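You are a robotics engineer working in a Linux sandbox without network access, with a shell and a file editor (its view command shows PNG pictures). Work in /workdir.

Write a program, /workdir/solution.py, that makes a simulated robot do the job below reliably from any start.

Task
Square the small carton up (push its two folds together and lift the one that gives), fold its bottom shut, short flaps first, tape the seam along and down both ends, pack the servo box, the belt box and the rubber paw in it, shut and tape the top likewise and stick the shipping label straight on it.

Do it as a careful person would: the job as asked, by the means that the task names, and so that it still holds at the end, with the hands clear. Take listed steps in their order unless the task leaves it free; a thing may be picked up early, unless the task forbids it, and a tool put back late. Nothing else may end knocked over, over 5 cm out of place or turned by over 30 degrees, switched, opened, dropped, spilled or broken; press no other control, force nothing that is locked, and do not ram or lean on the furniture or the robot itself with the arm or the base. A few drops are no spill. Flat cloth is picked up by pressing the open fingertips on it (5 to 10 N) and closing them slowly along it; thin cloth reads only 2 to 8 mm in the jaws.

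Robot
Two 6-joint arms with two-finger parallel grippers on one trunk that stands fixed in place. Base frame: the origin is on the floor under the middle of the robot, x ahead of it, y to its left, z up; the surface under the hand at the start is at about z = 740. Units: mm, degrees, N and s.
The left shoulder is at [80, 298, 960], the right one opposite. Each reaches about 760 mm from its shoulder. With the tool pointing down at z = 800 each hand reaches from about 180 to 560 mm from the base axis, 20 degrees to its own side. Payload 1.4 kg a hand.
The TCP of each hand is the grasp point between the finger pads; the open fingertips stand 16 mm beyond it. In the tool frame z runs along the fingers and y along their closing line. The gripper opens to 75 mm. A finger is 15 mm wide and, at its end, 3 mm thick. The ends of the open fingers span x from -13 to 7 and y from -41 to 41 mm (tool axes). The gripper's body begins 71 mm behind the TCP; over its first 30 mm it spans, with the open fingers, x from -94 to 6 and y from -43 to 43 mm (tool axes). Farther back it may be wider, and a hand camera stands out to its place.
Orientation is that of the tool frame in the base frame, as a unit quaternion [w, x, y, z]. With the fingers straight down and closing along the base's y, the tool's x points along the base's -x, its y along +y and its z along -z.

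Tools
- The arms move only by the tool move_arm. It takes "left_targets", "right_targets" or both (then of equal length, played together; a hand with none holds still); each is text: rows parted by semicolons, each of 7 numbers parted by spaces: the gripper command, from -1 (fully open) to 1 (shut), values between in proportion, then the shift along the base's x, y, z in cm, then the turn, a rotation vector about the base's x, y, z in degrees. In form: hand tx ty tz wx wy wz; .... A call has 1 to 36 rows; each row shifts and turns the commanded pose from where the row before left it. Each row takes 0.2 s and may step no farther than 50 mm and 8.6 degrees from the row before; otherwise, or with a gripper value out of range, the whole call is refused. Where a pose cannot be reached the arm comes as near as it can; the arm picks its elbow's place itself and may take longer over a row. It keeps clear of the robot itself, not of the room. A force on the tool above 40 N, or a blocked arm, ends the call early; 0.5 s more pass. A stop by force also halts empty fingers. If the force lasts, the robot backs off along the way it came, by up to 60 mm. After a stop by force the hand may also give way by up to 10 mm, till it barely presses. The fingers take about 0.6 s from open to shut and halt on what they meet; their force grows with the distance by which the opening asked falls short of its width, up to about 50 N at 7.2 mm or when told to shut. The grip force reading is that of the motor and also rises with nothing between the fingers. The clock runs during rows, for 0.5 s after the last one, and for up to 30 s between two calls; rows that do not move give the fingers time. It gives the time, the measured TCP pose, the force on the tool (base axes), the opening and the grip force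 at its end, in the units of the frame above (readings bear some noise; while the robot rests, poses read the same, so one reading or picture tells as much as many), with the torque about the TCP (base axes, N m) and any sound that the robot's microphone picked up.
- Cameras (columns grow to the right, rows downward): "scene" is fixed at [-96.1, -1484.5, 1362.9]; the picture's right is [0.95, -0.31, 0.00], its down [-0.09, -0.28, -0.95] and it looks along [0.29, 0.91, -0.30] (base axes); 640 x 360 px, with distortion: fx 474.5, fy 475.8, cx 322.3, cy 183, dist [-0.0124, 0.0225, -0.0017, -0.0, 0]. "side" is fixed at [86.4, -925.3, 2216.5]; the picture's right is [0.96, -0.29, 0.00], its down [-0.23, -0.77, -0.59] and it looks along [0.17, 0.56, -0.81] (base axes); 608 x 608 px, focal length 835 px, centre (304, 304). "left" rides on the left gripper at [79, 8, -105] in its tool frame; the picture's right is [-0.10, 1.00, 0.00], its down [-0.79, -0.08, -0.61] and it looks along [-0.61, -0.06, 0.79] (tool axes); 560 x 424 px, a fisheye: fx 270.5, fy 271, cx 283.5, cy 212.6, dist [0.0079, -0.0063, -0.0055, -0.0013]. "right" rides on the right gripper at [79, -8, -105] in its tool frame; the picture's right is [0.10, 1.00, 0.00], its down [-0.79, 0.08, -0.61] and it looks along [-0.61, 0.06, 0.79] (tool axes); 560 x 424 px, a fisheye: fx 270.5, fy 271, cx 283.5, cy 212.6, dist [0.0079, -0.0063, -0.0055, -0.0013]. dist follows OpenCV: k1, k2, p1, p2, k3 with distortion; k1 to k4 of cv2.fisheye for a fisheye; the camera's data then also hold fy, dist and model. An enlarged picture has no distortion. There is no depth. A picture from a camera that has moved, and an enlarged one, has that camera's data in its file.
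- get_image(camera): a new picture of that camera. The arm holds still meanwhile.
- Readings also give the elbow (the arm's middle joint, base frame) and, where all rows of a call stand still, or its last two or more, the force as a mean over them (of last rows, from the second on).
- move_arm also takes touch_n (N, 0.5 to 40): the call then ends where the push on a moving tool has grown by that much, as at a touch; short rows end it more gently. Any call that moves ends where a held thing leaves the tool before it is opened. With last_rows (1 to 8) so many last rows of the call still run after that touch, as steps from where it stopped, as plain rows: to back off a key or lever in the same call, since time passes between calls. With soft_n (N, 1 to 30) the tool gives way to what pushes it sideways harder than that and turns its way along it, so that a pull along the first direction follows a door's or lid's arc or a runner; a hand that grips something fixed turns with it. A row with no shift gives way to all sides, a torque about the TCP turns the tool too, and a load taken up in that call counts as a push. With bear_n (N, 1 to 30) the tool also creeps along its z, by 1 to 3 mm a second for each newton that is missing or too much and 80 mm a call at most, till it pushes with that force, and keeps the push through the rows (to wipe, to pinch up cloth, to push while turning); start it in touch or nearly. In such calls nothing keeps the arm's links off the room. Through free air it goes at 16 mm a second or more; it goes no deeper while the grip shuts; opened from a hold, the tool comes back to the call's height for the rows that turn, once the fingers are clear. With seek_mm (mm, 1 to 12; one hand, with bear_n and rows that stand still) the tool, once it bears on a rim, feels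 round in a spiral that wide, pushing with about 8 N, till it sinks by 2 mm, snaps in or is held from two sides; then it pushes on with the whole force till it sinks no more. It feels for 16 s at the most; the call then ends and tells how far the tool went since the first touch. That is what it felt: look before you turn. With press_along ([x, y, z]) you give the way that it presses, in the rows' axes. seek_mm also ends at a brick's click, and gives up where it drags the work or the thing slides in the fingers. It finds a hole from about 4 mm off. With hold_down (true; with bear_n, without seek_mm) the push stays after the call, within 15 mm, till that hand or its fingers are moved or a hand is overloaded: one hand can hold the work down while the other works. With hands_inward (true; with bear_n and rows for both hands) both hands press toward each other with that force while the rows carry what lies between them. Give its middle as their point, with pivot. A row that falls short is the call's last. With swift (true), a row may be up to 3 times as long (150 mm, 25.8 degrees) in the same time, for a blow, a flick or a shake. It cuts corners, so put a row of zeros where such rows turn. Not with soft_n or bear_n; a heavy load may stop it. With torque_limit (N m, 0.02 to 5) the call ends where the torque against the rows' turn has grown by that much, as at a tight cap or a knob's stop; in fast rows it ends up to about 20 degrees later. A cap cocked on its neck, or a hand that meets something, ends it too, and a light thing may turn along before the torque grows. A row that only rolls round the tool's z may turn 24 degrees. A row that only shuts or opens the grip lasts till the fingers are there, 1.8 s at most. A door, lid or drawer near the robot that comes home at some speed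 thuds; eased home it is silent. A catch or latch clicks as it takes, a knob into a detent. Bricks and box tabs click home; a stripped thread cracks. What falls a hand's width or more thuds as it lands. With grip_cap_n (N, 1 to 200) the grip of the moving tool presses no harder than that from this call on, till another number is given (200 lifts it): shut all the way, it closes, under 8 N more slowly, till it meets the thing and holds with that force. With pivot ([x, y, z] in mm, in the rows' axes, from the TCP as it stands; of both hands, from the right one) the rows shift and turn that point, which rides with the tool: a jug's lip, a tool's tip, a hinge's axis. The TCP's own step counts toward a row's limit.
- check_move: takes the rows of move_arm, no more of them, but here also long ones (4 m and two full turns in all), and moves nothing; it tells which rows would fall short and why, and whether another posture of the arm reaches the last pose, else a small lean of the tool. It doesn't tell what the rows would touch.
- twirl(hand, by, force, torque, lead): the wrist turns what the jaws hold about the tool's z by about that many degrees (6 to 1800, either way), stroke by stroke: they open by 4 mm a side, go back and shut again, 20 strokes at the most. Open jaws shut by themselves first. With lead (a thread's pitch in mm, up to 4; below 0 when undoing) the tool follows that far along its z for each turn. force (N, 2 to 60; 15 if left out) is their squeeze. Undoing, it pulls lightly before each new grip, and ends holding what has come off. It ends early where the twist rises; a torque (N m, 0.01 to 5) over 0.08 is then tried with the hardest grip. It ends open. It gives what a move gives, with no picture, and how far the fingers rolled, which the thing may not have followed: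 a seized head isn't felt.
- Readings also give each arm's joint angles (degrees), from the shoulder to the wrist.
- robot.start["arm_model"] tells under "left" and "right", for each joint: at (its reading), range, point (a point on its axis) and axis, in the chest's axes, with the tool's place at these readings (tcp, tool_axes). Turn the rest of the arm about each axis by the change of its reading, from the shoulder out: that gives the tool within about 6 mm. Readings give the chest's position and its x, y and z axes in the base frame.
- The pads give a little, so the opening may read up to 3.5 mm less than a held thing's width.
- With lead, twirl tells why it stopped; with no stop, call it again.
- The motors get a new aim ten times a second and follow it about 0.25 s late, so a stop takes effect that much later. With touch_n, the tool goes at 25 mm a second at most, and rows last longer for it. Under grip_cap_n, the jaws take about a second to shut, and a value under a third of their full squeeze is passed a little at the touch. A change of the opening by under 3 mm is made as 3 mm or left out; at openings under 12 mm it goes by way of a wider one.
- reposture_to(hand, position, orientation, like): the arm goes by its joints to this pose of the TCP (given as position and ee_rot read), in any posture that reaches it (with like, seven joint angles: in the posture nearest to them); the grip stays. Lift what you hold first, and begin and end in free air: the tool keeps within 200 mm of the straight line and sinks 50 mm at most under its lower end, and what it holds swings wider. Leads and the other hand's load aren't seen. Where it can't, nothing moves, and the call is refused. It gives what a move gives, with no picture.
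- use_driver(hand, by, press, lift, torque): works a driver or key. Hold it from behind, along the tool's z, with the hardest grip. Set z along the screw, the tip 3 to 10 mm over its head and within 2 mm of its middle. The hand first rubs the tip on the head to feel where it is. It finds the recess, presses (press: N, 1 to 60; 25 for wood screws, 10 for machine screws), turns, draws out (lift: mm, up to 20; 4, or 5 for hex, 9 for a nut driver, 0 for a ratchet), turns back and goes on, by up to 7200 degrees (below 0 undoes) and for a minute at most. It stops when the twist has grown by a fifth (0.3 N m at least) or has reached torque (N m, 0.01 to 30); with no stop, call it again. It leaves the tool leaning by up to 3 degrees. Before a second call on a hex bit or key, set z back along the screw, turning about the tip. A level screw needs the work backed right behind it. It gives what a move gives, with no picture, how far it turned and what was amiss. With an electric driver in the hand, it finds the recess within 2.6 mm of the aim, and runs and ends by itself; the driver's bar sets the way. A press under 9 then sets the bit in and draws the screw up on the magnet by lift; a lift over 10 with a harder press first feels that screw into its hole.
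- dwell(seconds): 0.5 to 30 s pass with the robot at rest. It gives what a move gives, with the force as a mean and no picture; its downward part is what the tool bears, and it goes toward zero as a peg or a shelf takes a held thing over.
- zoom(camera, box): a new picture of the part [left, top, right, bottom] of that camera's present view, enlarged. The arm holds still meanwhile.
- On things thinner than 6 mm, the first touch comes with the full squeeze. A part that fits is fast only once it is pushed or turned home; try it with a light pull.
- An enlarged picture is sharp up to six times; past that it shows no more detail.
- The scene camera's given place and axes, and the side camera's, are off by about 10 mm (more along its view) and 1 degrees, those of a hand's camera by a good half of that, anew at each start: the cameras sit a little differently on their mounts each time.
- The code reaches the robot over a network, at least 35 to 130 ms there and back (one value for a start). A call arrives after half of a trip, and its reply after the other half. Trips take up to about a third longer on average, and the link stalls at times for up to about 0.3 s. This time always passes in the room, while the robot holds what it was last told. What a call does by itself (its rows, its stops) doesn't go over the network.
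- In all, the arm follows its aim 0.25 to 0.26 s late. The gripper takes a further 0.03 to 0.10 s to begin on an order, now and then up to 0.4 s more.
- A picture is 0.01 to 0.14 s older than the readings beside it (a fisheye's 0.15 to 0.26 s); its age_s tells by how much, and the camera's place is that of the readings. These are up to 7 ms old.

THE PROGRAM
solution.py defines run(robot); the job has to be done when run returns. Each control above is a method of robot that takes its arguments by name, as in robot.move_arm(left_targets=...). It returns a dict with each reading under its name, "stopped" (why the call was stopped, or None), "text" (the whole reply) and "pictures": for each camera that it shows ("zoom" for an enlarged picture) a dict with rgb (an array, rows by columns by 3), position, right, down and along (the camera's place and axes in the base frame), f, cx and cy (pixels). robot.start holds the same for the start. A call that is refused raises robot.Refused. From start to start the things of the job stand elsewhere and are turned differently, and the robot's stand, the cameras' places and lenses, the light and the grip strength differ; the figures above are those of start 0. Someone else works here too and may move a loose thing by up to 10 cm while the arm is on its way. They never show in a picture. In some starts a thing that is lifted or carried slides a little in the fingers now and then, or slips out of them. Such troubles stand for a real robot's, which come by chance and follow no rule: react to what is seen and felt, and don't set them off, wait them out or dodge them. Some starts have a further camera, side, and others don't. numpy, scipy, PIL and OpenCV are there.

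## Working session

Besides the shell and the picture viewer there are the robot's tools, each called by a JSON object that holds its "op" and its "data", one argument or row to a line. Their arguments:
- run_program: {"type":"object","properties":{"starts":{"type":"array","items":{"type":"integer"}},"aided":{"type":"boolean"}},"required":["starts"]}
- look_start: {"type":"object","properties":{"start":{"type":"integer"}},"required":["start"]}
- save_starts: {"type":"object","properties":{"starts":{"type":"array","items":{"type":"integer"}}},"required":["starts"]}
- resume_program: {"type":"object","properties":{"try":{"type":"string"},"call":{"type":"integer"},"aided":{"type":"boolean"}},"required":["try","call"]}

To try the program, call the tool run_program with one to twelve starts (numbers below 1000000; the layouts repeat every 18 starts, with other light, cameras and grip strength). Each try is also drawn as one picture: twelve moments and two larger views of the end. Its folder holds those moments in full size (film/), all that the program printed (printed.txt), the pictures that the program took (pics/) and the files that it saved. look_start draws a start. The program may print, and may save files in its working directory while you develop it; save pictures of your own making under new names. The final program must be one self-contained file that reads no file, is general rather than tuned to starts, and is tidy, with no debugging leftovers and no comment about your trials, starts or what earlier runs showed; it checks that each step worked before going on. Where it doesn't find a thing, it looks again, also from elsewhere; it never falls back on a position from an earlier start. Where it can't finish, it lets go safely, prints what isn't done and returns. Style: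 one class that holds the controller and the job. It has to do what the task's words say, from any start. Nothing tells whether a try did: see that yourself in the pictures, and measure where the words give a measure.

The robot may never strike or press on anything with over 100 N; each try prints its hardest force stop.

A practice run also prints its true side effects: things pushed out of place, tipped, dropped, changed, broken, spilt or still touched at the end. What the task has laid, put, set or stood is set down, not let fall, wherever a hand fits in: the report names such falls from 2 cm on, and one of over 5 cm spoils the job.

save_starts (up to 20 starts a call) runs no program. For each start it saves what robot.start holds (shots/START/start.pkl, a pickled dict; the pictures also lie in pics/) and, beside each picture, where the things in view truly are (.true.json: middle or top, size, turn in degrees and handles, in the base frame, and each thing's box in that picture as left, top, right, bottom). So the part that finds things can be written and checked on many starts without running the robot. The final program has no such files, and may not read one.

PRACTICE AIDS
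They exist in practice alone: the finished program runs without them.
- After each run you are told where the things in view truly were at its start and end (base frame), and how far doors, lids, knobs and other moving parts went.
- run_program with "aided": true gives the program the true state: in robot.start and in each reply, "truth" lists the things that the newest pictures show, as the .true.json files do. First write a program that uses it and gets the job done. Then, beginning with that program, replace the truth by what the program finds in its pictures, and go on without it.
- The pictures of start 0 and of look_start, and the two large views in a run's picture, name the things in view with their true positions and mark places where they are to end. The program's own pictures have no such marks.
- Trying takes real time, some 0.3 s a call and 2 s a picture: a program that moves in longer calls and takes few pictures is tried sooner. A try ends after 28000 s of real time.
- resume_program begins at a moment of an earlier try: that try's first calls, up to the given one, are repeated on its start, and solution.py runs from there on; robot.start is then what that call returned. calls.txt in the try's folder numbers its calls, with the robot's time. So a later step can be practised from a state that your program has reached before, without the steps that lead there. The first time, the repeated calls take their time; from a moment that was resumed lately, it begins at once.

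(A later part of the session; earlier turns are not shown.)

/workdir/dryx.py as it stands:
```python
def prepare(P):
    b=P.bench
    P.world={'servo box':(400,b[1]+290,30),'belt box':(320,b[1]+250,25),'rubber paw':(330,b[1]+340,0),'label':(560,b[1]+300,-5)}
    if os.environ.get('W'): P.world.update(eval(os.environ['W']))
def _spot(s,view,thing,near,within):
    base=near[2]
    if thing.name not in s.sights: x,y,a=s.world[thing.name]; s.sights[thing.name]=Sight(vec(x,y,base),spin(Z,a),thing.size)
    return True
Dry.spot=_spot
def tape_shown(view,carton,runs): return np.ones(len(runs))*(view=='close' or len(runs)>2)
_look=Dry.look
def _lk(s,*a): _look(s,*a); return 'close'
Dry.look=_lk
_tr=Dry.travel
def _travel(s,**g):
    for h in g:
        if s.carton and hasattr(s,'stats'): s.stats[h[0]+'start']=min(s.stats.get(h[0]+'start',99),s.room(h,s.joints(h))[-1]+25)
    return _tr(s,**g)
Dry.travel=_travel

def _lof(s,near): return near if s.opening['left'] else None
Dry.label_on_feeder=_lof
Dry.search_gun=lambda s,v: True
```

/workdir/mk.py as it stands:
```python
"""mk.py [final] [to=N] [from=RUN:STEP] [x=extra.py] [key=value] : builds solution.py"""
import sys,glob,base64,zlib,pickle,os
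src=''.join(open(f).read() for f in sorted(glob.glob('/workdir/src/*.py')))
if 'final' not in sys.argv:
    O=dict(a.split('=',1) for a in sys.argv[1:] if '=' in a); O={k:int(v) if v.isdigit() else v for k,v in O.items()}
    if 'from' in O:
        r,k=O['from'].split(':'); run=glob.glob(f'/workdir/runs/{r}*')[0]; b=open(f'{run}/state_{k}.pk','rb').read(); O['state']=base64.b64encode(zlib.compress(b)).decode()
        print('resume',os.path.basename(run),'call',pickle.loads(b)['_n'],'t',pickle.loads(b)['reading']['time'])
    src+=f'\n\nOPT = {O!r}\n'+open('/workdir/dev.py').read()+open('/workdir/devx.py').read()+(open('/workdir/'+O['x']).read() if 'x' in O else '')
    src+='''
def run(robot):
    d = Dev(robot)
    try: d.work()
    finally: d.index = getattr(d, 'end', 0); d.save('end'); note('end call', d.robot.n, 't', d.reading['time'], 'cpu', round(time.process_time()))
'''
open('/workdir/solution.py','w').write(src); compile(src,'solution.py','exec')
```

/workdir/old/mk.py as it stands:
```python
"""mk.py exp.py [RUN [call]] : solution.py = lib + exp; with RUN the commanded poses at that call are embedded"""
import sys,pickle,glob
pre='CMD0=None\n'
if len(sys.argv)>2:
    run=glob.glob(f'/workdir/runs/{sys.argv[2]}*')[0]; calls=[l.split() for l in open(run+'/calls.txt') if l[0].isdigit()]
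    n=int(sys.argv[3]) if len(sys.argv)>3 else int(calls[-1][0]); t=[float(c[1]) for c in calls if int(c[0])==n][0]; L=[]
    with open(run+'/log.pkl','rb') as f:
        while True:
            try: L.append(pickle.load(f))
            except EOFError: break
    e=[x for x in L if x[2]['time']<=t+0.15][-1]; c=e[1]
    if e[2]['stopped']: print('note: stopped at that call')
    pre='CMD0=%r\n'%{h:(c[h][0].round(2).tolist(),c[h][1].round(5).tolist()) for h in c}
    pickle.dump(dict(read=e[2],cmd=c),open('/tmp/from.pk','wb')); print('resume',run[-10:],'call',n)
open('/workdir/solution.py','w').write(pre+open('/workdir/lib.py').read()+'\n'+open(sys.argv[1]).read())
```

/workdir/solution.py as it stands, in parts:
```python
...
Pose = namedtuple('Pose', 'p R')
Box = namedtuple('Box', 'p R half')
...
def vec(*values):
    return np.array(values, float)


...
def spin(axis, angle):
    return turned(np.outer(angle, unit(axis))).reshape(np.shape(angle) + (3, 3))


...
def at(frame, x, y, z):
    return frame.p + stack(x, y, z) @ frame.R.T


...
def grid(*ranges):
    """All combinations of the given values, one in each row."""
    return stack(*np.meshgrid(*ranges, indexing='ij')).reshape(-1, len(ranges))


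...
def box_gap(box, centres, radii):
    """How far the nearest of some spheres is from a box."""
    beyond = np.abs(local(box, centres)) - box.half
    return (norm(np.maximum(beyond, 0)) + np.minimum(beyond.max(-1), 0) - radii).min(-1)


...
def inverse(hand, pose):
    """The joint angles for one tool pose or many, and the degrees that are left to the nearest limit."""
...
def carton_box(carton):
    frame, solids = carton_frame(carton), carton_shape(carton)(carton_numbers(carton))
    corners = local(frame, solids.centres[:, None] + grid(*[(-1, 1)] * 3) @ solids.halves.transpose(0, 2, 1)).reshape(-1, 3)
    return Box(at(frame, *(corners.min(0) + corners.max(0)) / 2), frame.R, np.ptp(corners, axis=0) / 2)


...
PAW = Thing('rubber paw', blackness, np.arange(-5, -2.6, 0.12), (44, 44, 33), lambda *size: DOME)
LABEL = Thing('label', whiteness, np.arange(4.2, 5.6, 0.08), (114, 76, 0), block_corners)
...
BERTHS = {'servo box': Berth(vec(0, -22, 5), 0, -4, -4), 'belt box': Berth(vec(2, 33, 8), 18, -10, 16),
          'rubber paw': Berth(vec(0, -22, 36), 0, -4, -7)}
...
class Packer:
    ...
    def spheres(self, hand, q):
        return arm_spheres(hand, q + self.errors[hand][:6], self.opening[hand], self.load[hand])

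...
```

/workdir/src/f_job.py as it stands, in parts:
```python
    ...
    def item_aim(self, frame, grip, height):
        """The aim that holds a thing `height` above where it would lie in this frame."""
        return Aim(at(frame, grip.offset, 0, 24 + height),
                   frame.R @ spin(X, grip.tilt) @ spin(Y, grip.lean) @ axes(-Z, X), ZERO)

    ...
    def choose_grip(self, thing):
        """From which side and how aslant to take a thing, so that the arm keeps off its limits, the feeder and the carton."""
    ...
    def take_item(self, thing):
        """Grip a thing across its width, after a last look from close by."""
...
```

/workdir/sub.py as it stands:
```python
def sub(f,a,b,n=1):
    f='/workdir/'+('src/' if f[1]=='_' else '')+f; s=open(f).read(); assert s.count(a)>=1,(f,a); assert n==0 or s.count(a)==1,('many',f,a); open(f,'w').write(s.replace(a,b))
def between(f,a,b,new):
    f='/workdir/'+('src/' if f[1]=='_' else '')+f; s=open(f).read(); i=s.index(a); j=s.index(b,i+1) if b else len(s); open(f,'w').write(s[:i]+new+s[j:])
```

```bash
cd /workdir && python3 - <<'E'
from sub import *
between('f_job.py','    def choose_grip(self, thing):','    def take_item(self, thing):','''    def choose_grip(self, thing):
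        """From which side and how aslant to take a thing, so that the arm keeps off its limits, the feeder and the carton.
        Only right beside the feeder may the hand also tilt sideways."""
        sight, berth, label = self.sights[thing.name], BERTHS[thing.name], self.sights[LABEL.name]
        boxes = Box(at(label, 13, 0, -38), label.R, vec(73, 60, 38)), carton_box(self.carton)

        def rated(turn, lean, tilt):
            frame, grip = Pose(sight.p, sight.R @ spin(Z, turn)), berth._replace(lean=lean, tilt=tilt)
            q, margins = zip(*[inverse('left', Pose(*self.item_aim(frame, grip, height)[:2])) for height in (0, 50, 110)])
            rooms = [box_gap(box, *self.spheres('left', np.array(q))).min() for box in boxes]
            strain = abs(lean - berth.lean) / 3 + abs(tilt) / 3
            return min(2 * min(margins), *rooms, 25) + min(margins) / 20 - strain, rooms[0], frame, grip
        for tilts in ((0,), (-10, 0, 10)):
            choices = grid(np.arange(0, 360, 30 if thing is PAW else 180), np.arange(-18, berth.lean + 26, 2), tilts)
            _, off_feeder, frame, grip = max((rated(*choice) for choice in choices), key=lambda rating: rating[0])
            if off_feeder > 3:
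                break
        return frame, grip

''')
E
python3 mk.py && python3 t49.py 083 084 085 086 2>&1 | grep -E "was|t69|t87|t77|t74"; diff <(sed -n '/def choose_grip/,/def take_item/p' runs/086_*t85/solution.py 2>/dev/null | head -20) /dev/null | head -20
```

```text
t69 serv l-4 t0 ([68, 110], 32) | belt l-10 t10 ([1, 62], 27) was ([-6, 69], 27) | rubb l-4 t0 ([60, 44], 29) 0.4s
t74 serv l20 t0 ([8, 91], 51) | belt l-8 t0 ([56, 25], 21) | rubb l-4 t0 ([83, 95], 33) 0.4s
t77 serv l-4 t0 ([97, 146], 35) | belt l-10 t0 ([5, 64], 32) | rubb l-4 t0 ([58, 87], 33) 0.4s
t86 serv l-4 t0 ([71, 81], 32) | belt l0 t-10 ([8, 62], 40) was ([-1, 61], 26) | rubb l-4 t0 ([36, 44], 29) 0.3s
t87 serv l-4 t0 ([69, 111], 32) | belt l-10 t10 ([5, 60], 27) was ([-3, 66], 27) | rubb l-4 t0 ([47, 66], 29) 0.3s
t74 serv l20 t0 ([8, 91], 51) | belt l-10 t0 ([49, 27], 19) | rubb l-4 t0 ([81, 95], 33) 0.3s
t86 serv l-4 t0 ([75, 83], 32) | belt l0 t-10 ([9, 65], 41) was ([0, 64], 26) | rubb l-4 t0 ([38, 47], 29) 0.4s
1,15d0
<     def choose_grip(self, thing):
<         """From which side and how aslant to take a thing, so that the arm keeps off its limits, the feeder and the carton."""
<         sight, berth, label = self.sights[thing.name], BERTHS[thing.name], self.sights[LABEL.name]
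<         boxes = Box(at(label, 13, 0, -38), label.R, vec(73, 60, 38)), carton_box(self.carton)
< 
<         def merit(choice):
<             frame, grip = choice
<             q, margins = zip(*[inverse('left', Pose(*self.item_aim(frame, grip, height)[:2])) for height in (0, 50, 110)])
<             room = min(box_gap(box, *self.spheres('left', np.array(q))).min() for box in boxes)
<             return min(2 * min(margins), room, 25) + min(margins) / 20 - abs(grip.lean - berth.lean) / 3
<         choices = grid(np.arange(0, 360, 30 if thing is PAW else 180), np.arange(-18, berth.lean + 26, 2))
<         return max([(Pose(sight.p, sight.R @ spin(Z, turn)), berth._replace(lean=lean, tilt=0)) for turn, lean in choices],
<                    key=merit)
< 
<     def take_item(self, thing):
```

```bash
cd /workdir && python3 mk.py && timeout 550 python3 dry.py 425 -70 2>&1 | tail -25
```

```text
1 lay the tape gun ready 9 calls 22 s 2 pics 
2 lay the flat carton out 8 calls 27 s 2 pics 
3 square the carton up 18 calls 46 s 3 pics 
4 stand it on its top 22 calls 51 s 4 pics rlean -4
5 turn the carton to shut its bottom 8 calls 21 s 2 pics rlean -4
6 fold the short flaps of the bottom 62 calls 131 s 6 pics rlean -14
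7 fold the long flaps of the bottom 33 calls 66 s 4 pics 
Traceback (most recent call last):
  File "/workdir/dry.py", line 77, in <module>
    else: go(setup(tuple(map(float,sys.argv[1:3])) or (415,-70)),len(sys.argv)<4,list(map(int,sys.argv[3:])))
          ~~^^^^^^^^^^^^^^^^^^^^^^^^^^^^^^^^^^^^^^^^^^^^^^^^^^^^^^^^^^^^^^^^^^^^^^^^^^^^^^^^^^^^^^^^^^^^^^^^^
  File "/workdir/dry.py", line 61, in go
    try: step()
         ~~~~^^
  File "src", line 1869, in tape
  File "/workdir/dry.py", line 47, in insist
    act(); (look or s.see_carton)()
           ~~~~~~~~~~~~~~~~~~~~~~^^
  File "src", line 1869, in <lambda>
  File "src", line 1176, in see_tape
  File "src", line 1184, in see_tab
  File "src", line 1119, in fit_parts
  File "src", line 1045, in fine_fit
  File "src", line 446, in blurred_edges
AttributeError: 'str' object has no attribute 'edges'
```

```bash
cd /workdir && cat dry.py; sed -n '/def see_tape/,/def see_label/p' src/e_see.py
```

```text
"""dry.py [bench x y] : the whole job on a mock robot with perfect tracking; prints the least gaps per step"""
exec(open('/workdir/off.py').read())
class Mock:
    class Refused(Exception): pass
    def __init__(s): s.start=pickle.load(open('/workdir/shots/0/start.pkl','rb')); s.n=0; s.rows=0
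    def move_arm(s,**k):
        s.n+=1; s.rows+=2.5+len(next(v for a,v in k.items() if a.endswith('targets')).split(';')); return {'stopped':None,'text':'','heard':'rip'}
    def dwell(s,seconds): s.rows+=seconds*5; return {}
class Dry(Packer):
    def __init__(s,base=None):
        s.virtual=None; super().__init__(Mock()); s.virtual=dict(s.order); s.stats={}; s.expect=OPEN; s.expect_hand=None; s.trace=[]
    def read_pose(s,h): return super().read_pose(h) if s.virtual is None else s.virtual[h]
    def width(s,h): return s.opening[h] or (s.expect if len(s.load[h]) or s.expect_hand==h else 0)
    def grip(s,h,o,**k):
        s.opening[h]=o; f=sys._getframe(1).f_code.co_name
        s.expect={'take_gun':22,'carry':2.6,'take_item':41,'take_label':0.4}.get(f,o); s.expect_hand=h; return s.expect
    def check(s):
        S={h:s.spheres(h,inverse(h,s.virtual[h])[0]) for h in HANDS}
        L=s.load; s.load={h:() for h in HANDS}; S0={h:s.spheres(h,inverse(h,s.virtual[h])[0]) for h in HANDS}; s.load=L; S1=S
        g={'arms':(cdist(S['left'][0],S['right'][0])-S['left'][1][:,None]-S['right'][1]).min()}
        S=S1
        for h in HANDS:
            g[h[0]+'beam']=box_gap(TRUNK[0],*S[h]); g[h[0]+'leaf']=box_gap(s.leaflet,*S[h]); g[h[0]+'lim']=inverse(h,s.order[h])[1]
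        for k,v in g.items(): s.stats[k]=min(s.stats.get(k,999),v)
    def play(s,paths,*a,**k):
        super().play(paths,*a,**k)
        if sys._getframe(1).f_code.co_name=='follow': s.virtual.update({h:p[-1] for h,p in paths.items()})
    def drive(s,step=12,swing=5,gain=0.5,turn_gain=0.0,**aims):
        aims={h:a if isinstance(a,list) else [a] for h,a in aims.items()}
        for row in zip(*aims.values()):
            s.play({h:[s.command(h,a)[0]] for h,a in zip(aims,row)},step,swing); s.robot.n-=1; s.robot.rows-=2.5
            mine={}
            for h,a in zip(aims,row):
                c=s.order[h]; ideal=s.as_read(h,loaded(h,Pose(a.p-a.R@a.tip,a.R),a.p,a.force,a.moment)) if inverse(h,Pose(a.p-a.R@a.tip,a.R))[1]>-3 else s.as_read(h,Pose(a.p-a.R@a.tip,a.R))
                lean=rotvec(c.R@ideal.R.T); R=turned(lean)@a.R; mine[h[0]+'lean']=-norm(lean)
                s.virtual[h]=s.as_read(h,Pose(a.p-R@a.tip,R)); s.busy[h]=a.force.any() or len(s.load[h])>0
            old=s.stats; s.stats=mine; s.check(); s.trace.append((sys._getframe(1).f_code.co_name,{h:(a.p.round(),inverse(h,s.order[h])[0].round()) for h,a in zip(aims,row)},s.stats)); s.stats={k:min(old.get(k,999),mine.get(k,999)) for k in {*old,*mine}}
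        s.robot.n+=1; s.robot.rows+=2.5
        return {h:ZERO for h in aims}
    def picture(s,h,**k): s.stats['pics']=s.stats.get('pics',0)+1; return None
    def fit_carton(s,*a,**k): return 1
    def fit_gun(s,*a,**k): return True
    def gun_in_hand(s,h): return h
    def insist(s,done,act,look=None,tries=3):
        for _ in range(tries):
            if done(): return
            act(); (look or s.see_carton)()
        assert done()
exec(open('/workdir/dryx.py').read())
def setup(bench,near=None,leaf=None,gun=(450,-450,0,0)):
    P=Dry(); near=near or bench[0]-170; leaf=leaf or near+385; cells=stack(MAP_X[:,None],MAP_Y,TABLE)
    P.edge_room=np.minimum(cells[...,0]-near,cells[...,1]+650).astype(np.float32); P.free_room=np.minimum(leaf-cells[...,0],bench[1]+190-cells[...,1]).astype(np.float32)
    R=axes(mix(-X,Z,36),Y); P.leaflet=Box(vec(leaf,bench[1],TABLE)+R@vec(0,np.sign(R[2,1])*130,-50),R,vec(280,230,50)); P.bench=vec(*bench); P.dock=P.bench+(-45,22); P.gun=vec(*gun); P.floor=TABLE+90
    P.carton=FLAT._replace(x=near+200,y=bench[1]-60,yaw=-110); P.opening={h:SHUT for h in HANDS}; P.travel(left=HOME,right=HOME); prepare(P); return P
def flag(st): return ' '.join(f'{k} {v:.0f}' for k,v in st.items() if v<{'arms':5,'beam':12,'leaf':20,'lean':-1.5,'lim':-1,'start':8}.get(k if k=='arms' else k[1:],-99))
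def go(P,verbose=True,show=()):
    bad=[]
    for i,(name,step) in enumerate(P.steps()):
        if i==0: continue
        P.stats={}; P.trace=[]; n,r=P.robot.n,P.robot.rows
        try: step()
        except RuntimeError as e:
            tb=[f.name for f in traceback.extract_tb(e.__traceback__)][-4:]; bad.append(f'{i} FAIL {e} {tb}'); break
        w=flag(P.stats)
        if w: bad.append(f'{i}:{w}')
        if verbose: print(i,name,P.robot.n-n,'calls',round((P.robot.rows-r)/5),'s',P.stats.get('pics',0),'pics',w)
        if i in show:
            for k,(f,a,st) in enumerate(P.trace):
                if flag(st): print('  ',i,k,f,*[f"{h[0]} {p.astype(int)} q{q.astype(int)}" for h,(p,q) in a.items() if h[0] in [w[0] for w in flag(st).split()] or 'arms' in flag(st)],flag(st))
        if show and i>=max(show): break
    print(P.bench,' | '.join(bad))
if __name__=='__main__':
    if len(sys.argv)>1 and sys.argv[1]=='all':
        for b in eval(sys.argv[2]):
            if len(b)>2: TAPE_YAW=b[2]; print(b[2],end=' ')
            go(setup(b[:2]),False)
    else: go(setup(tuple(map(float,sys.argv[1:3])) or (415,-70)),len(sys.argv)<4,list(map(int,sys.argv[3:])))
    def see_tape(self):
        """Look whether tape runs along the seam of the shut carton and down both of its end walls."""
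        self.carton = self.carton._replace(flaps=np.full(4, 90.0), taped=True)
        views = self.see_carton()
        along = np.max([tape_shown(view, self.carton, np.linspace(-100, 100, 9)) for view in views], 0)
        if not self.carton.taped or along.sum() < 7:
            self.carton = self.carton._replace(taped=False)
            self.fit_carton(views)
        self.sealed = self.carton.taped and self.see_tab('left', (180, 205)) and self.see_tab('right', (-50, -35))

    def see_tab(self, hand, bearings):
        """Tell whether the tape runs down the end wall on a hand's side."""
        frame, runs = square_frame(self.carton), SIDE[hand] * (LENGTH / 2 + CARD + vec(22, 34))
        wall = at(frame, SIDE[hand] * LENGTH / 2, 0, top_of(self.carton) - 20)
        for bearing in bearings:
            view = self.look(hand, wall, yaw_of(frame) + bearing, 40, 260)
            if any(tape_shown(view, carton, runs).all() for carton in (self.carton, self.fit_parts([view], self.carton)[0])):
                return True
        return False

    def spot(self, view, thing, near, within):
        """Note where a view shows a thing that lies near a point and at its height, and tell whether it does."""
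        length, width, height = thing.size
        best, base = 1.2, near[2]
        for size in [thing.size] + [(length, height, width)] * (thing.corners is block_corners and height > 0):
            fits = blobs_like(view, thing, size, base, view.tint - self.wood[view.hand])
            quality = np.maximum(1 - fits[:, 3] / 3.5, 0) * (norm(fits[:, :2] - near[:2]) < within)
            votes = ((cdist(fits[:, :2], fits[:, :2]) < 8) @ quality + quality) * (1 if size == thing.size else 0.7)
            if votes.max() > best:
                best, (x, y, yaw, _) = votes.max(), fits[votes.argmax()]
                self.sights[thing.name] = Sight(vec(x, y, base), spin(Z, yaw), size)
        return best > 1.2

    def see_thing(self, thing, base, places):
        """Look for a thing where it should be, and then at the given places."""
        known = [self.sights[thing.name].p] if thing.name in self.sights else []
        for number, place in enumerate(2 * known + [vec(x, y, base) for x, y in places]):
            if self.spot(self.look('left', place, 150 + 70 * (number % 2), 80, 350), thing, place, 200):
                return
        raise RuntimeError(f'the {thing.name} is not to be seen')

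    def see_label(self):
```

```bash
cd /workdir && sed -i 's/^    def fit_gun(s,\*a,\*\*k): return True/    def fit_gun(s,*a,**k): return True\n    def fit_parts(s,v,c,*a,**k): return c,1/' dry.py && timeout 550 python3 dry.py 425 -70 2>&1 | tail -22
```

```text
1 lay the tape gun ready 9 calls 22 s 2 pics 
2 lay the flat carton out 8 calls 27 s 2 pics 
3 square the carton up 18 calls 46 s 3 pics 
4 stand it on its top 22 calls 51 s 4 pics rlean -4
5 turn the carton to shut its bottom 8 calls 21 s 2 pics rlean -4
6 fold the short flaps of the bottom 62 calls 131 s 6 pics rlean -14
7 fold the long flaps of the bottom 33 calls 66 s 4 pics 
8 tape the bottom 69 calls 145 s 8 pics 
9 tip the carton over 33 calls 65 s 4 pics rlean -6
10 stand it on its bottom 8 calls 23 s 2 pics 
11 turn it for packing 8 calls 16 s 2 pics 
12 pack the servo box, the belt box and the rubber paw 56 calls 135 s 16 pics llean -6
13 turn the carton to shut its top 8 calls 18 s 2 pics 
14 fold the short flaps of the top 61 calls 130 s 6 pics rlean -4
15 fold the long flaps of the top 32 calls 63 s 4 pics 
16 tape the top 69 calls 146 s 8 pics 
17 stick the label on 46 calls 122 s 6 pics arms 3
18 put the tape gun back 9 calls 24 s 2 pics 
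[425. -70.] 4:rlean -4 | 5:rlean -4 | 6:rlean -14 | 9:rlean -6 | 12:llean -6 | 14:rlean -4 | 17:arms 3
```

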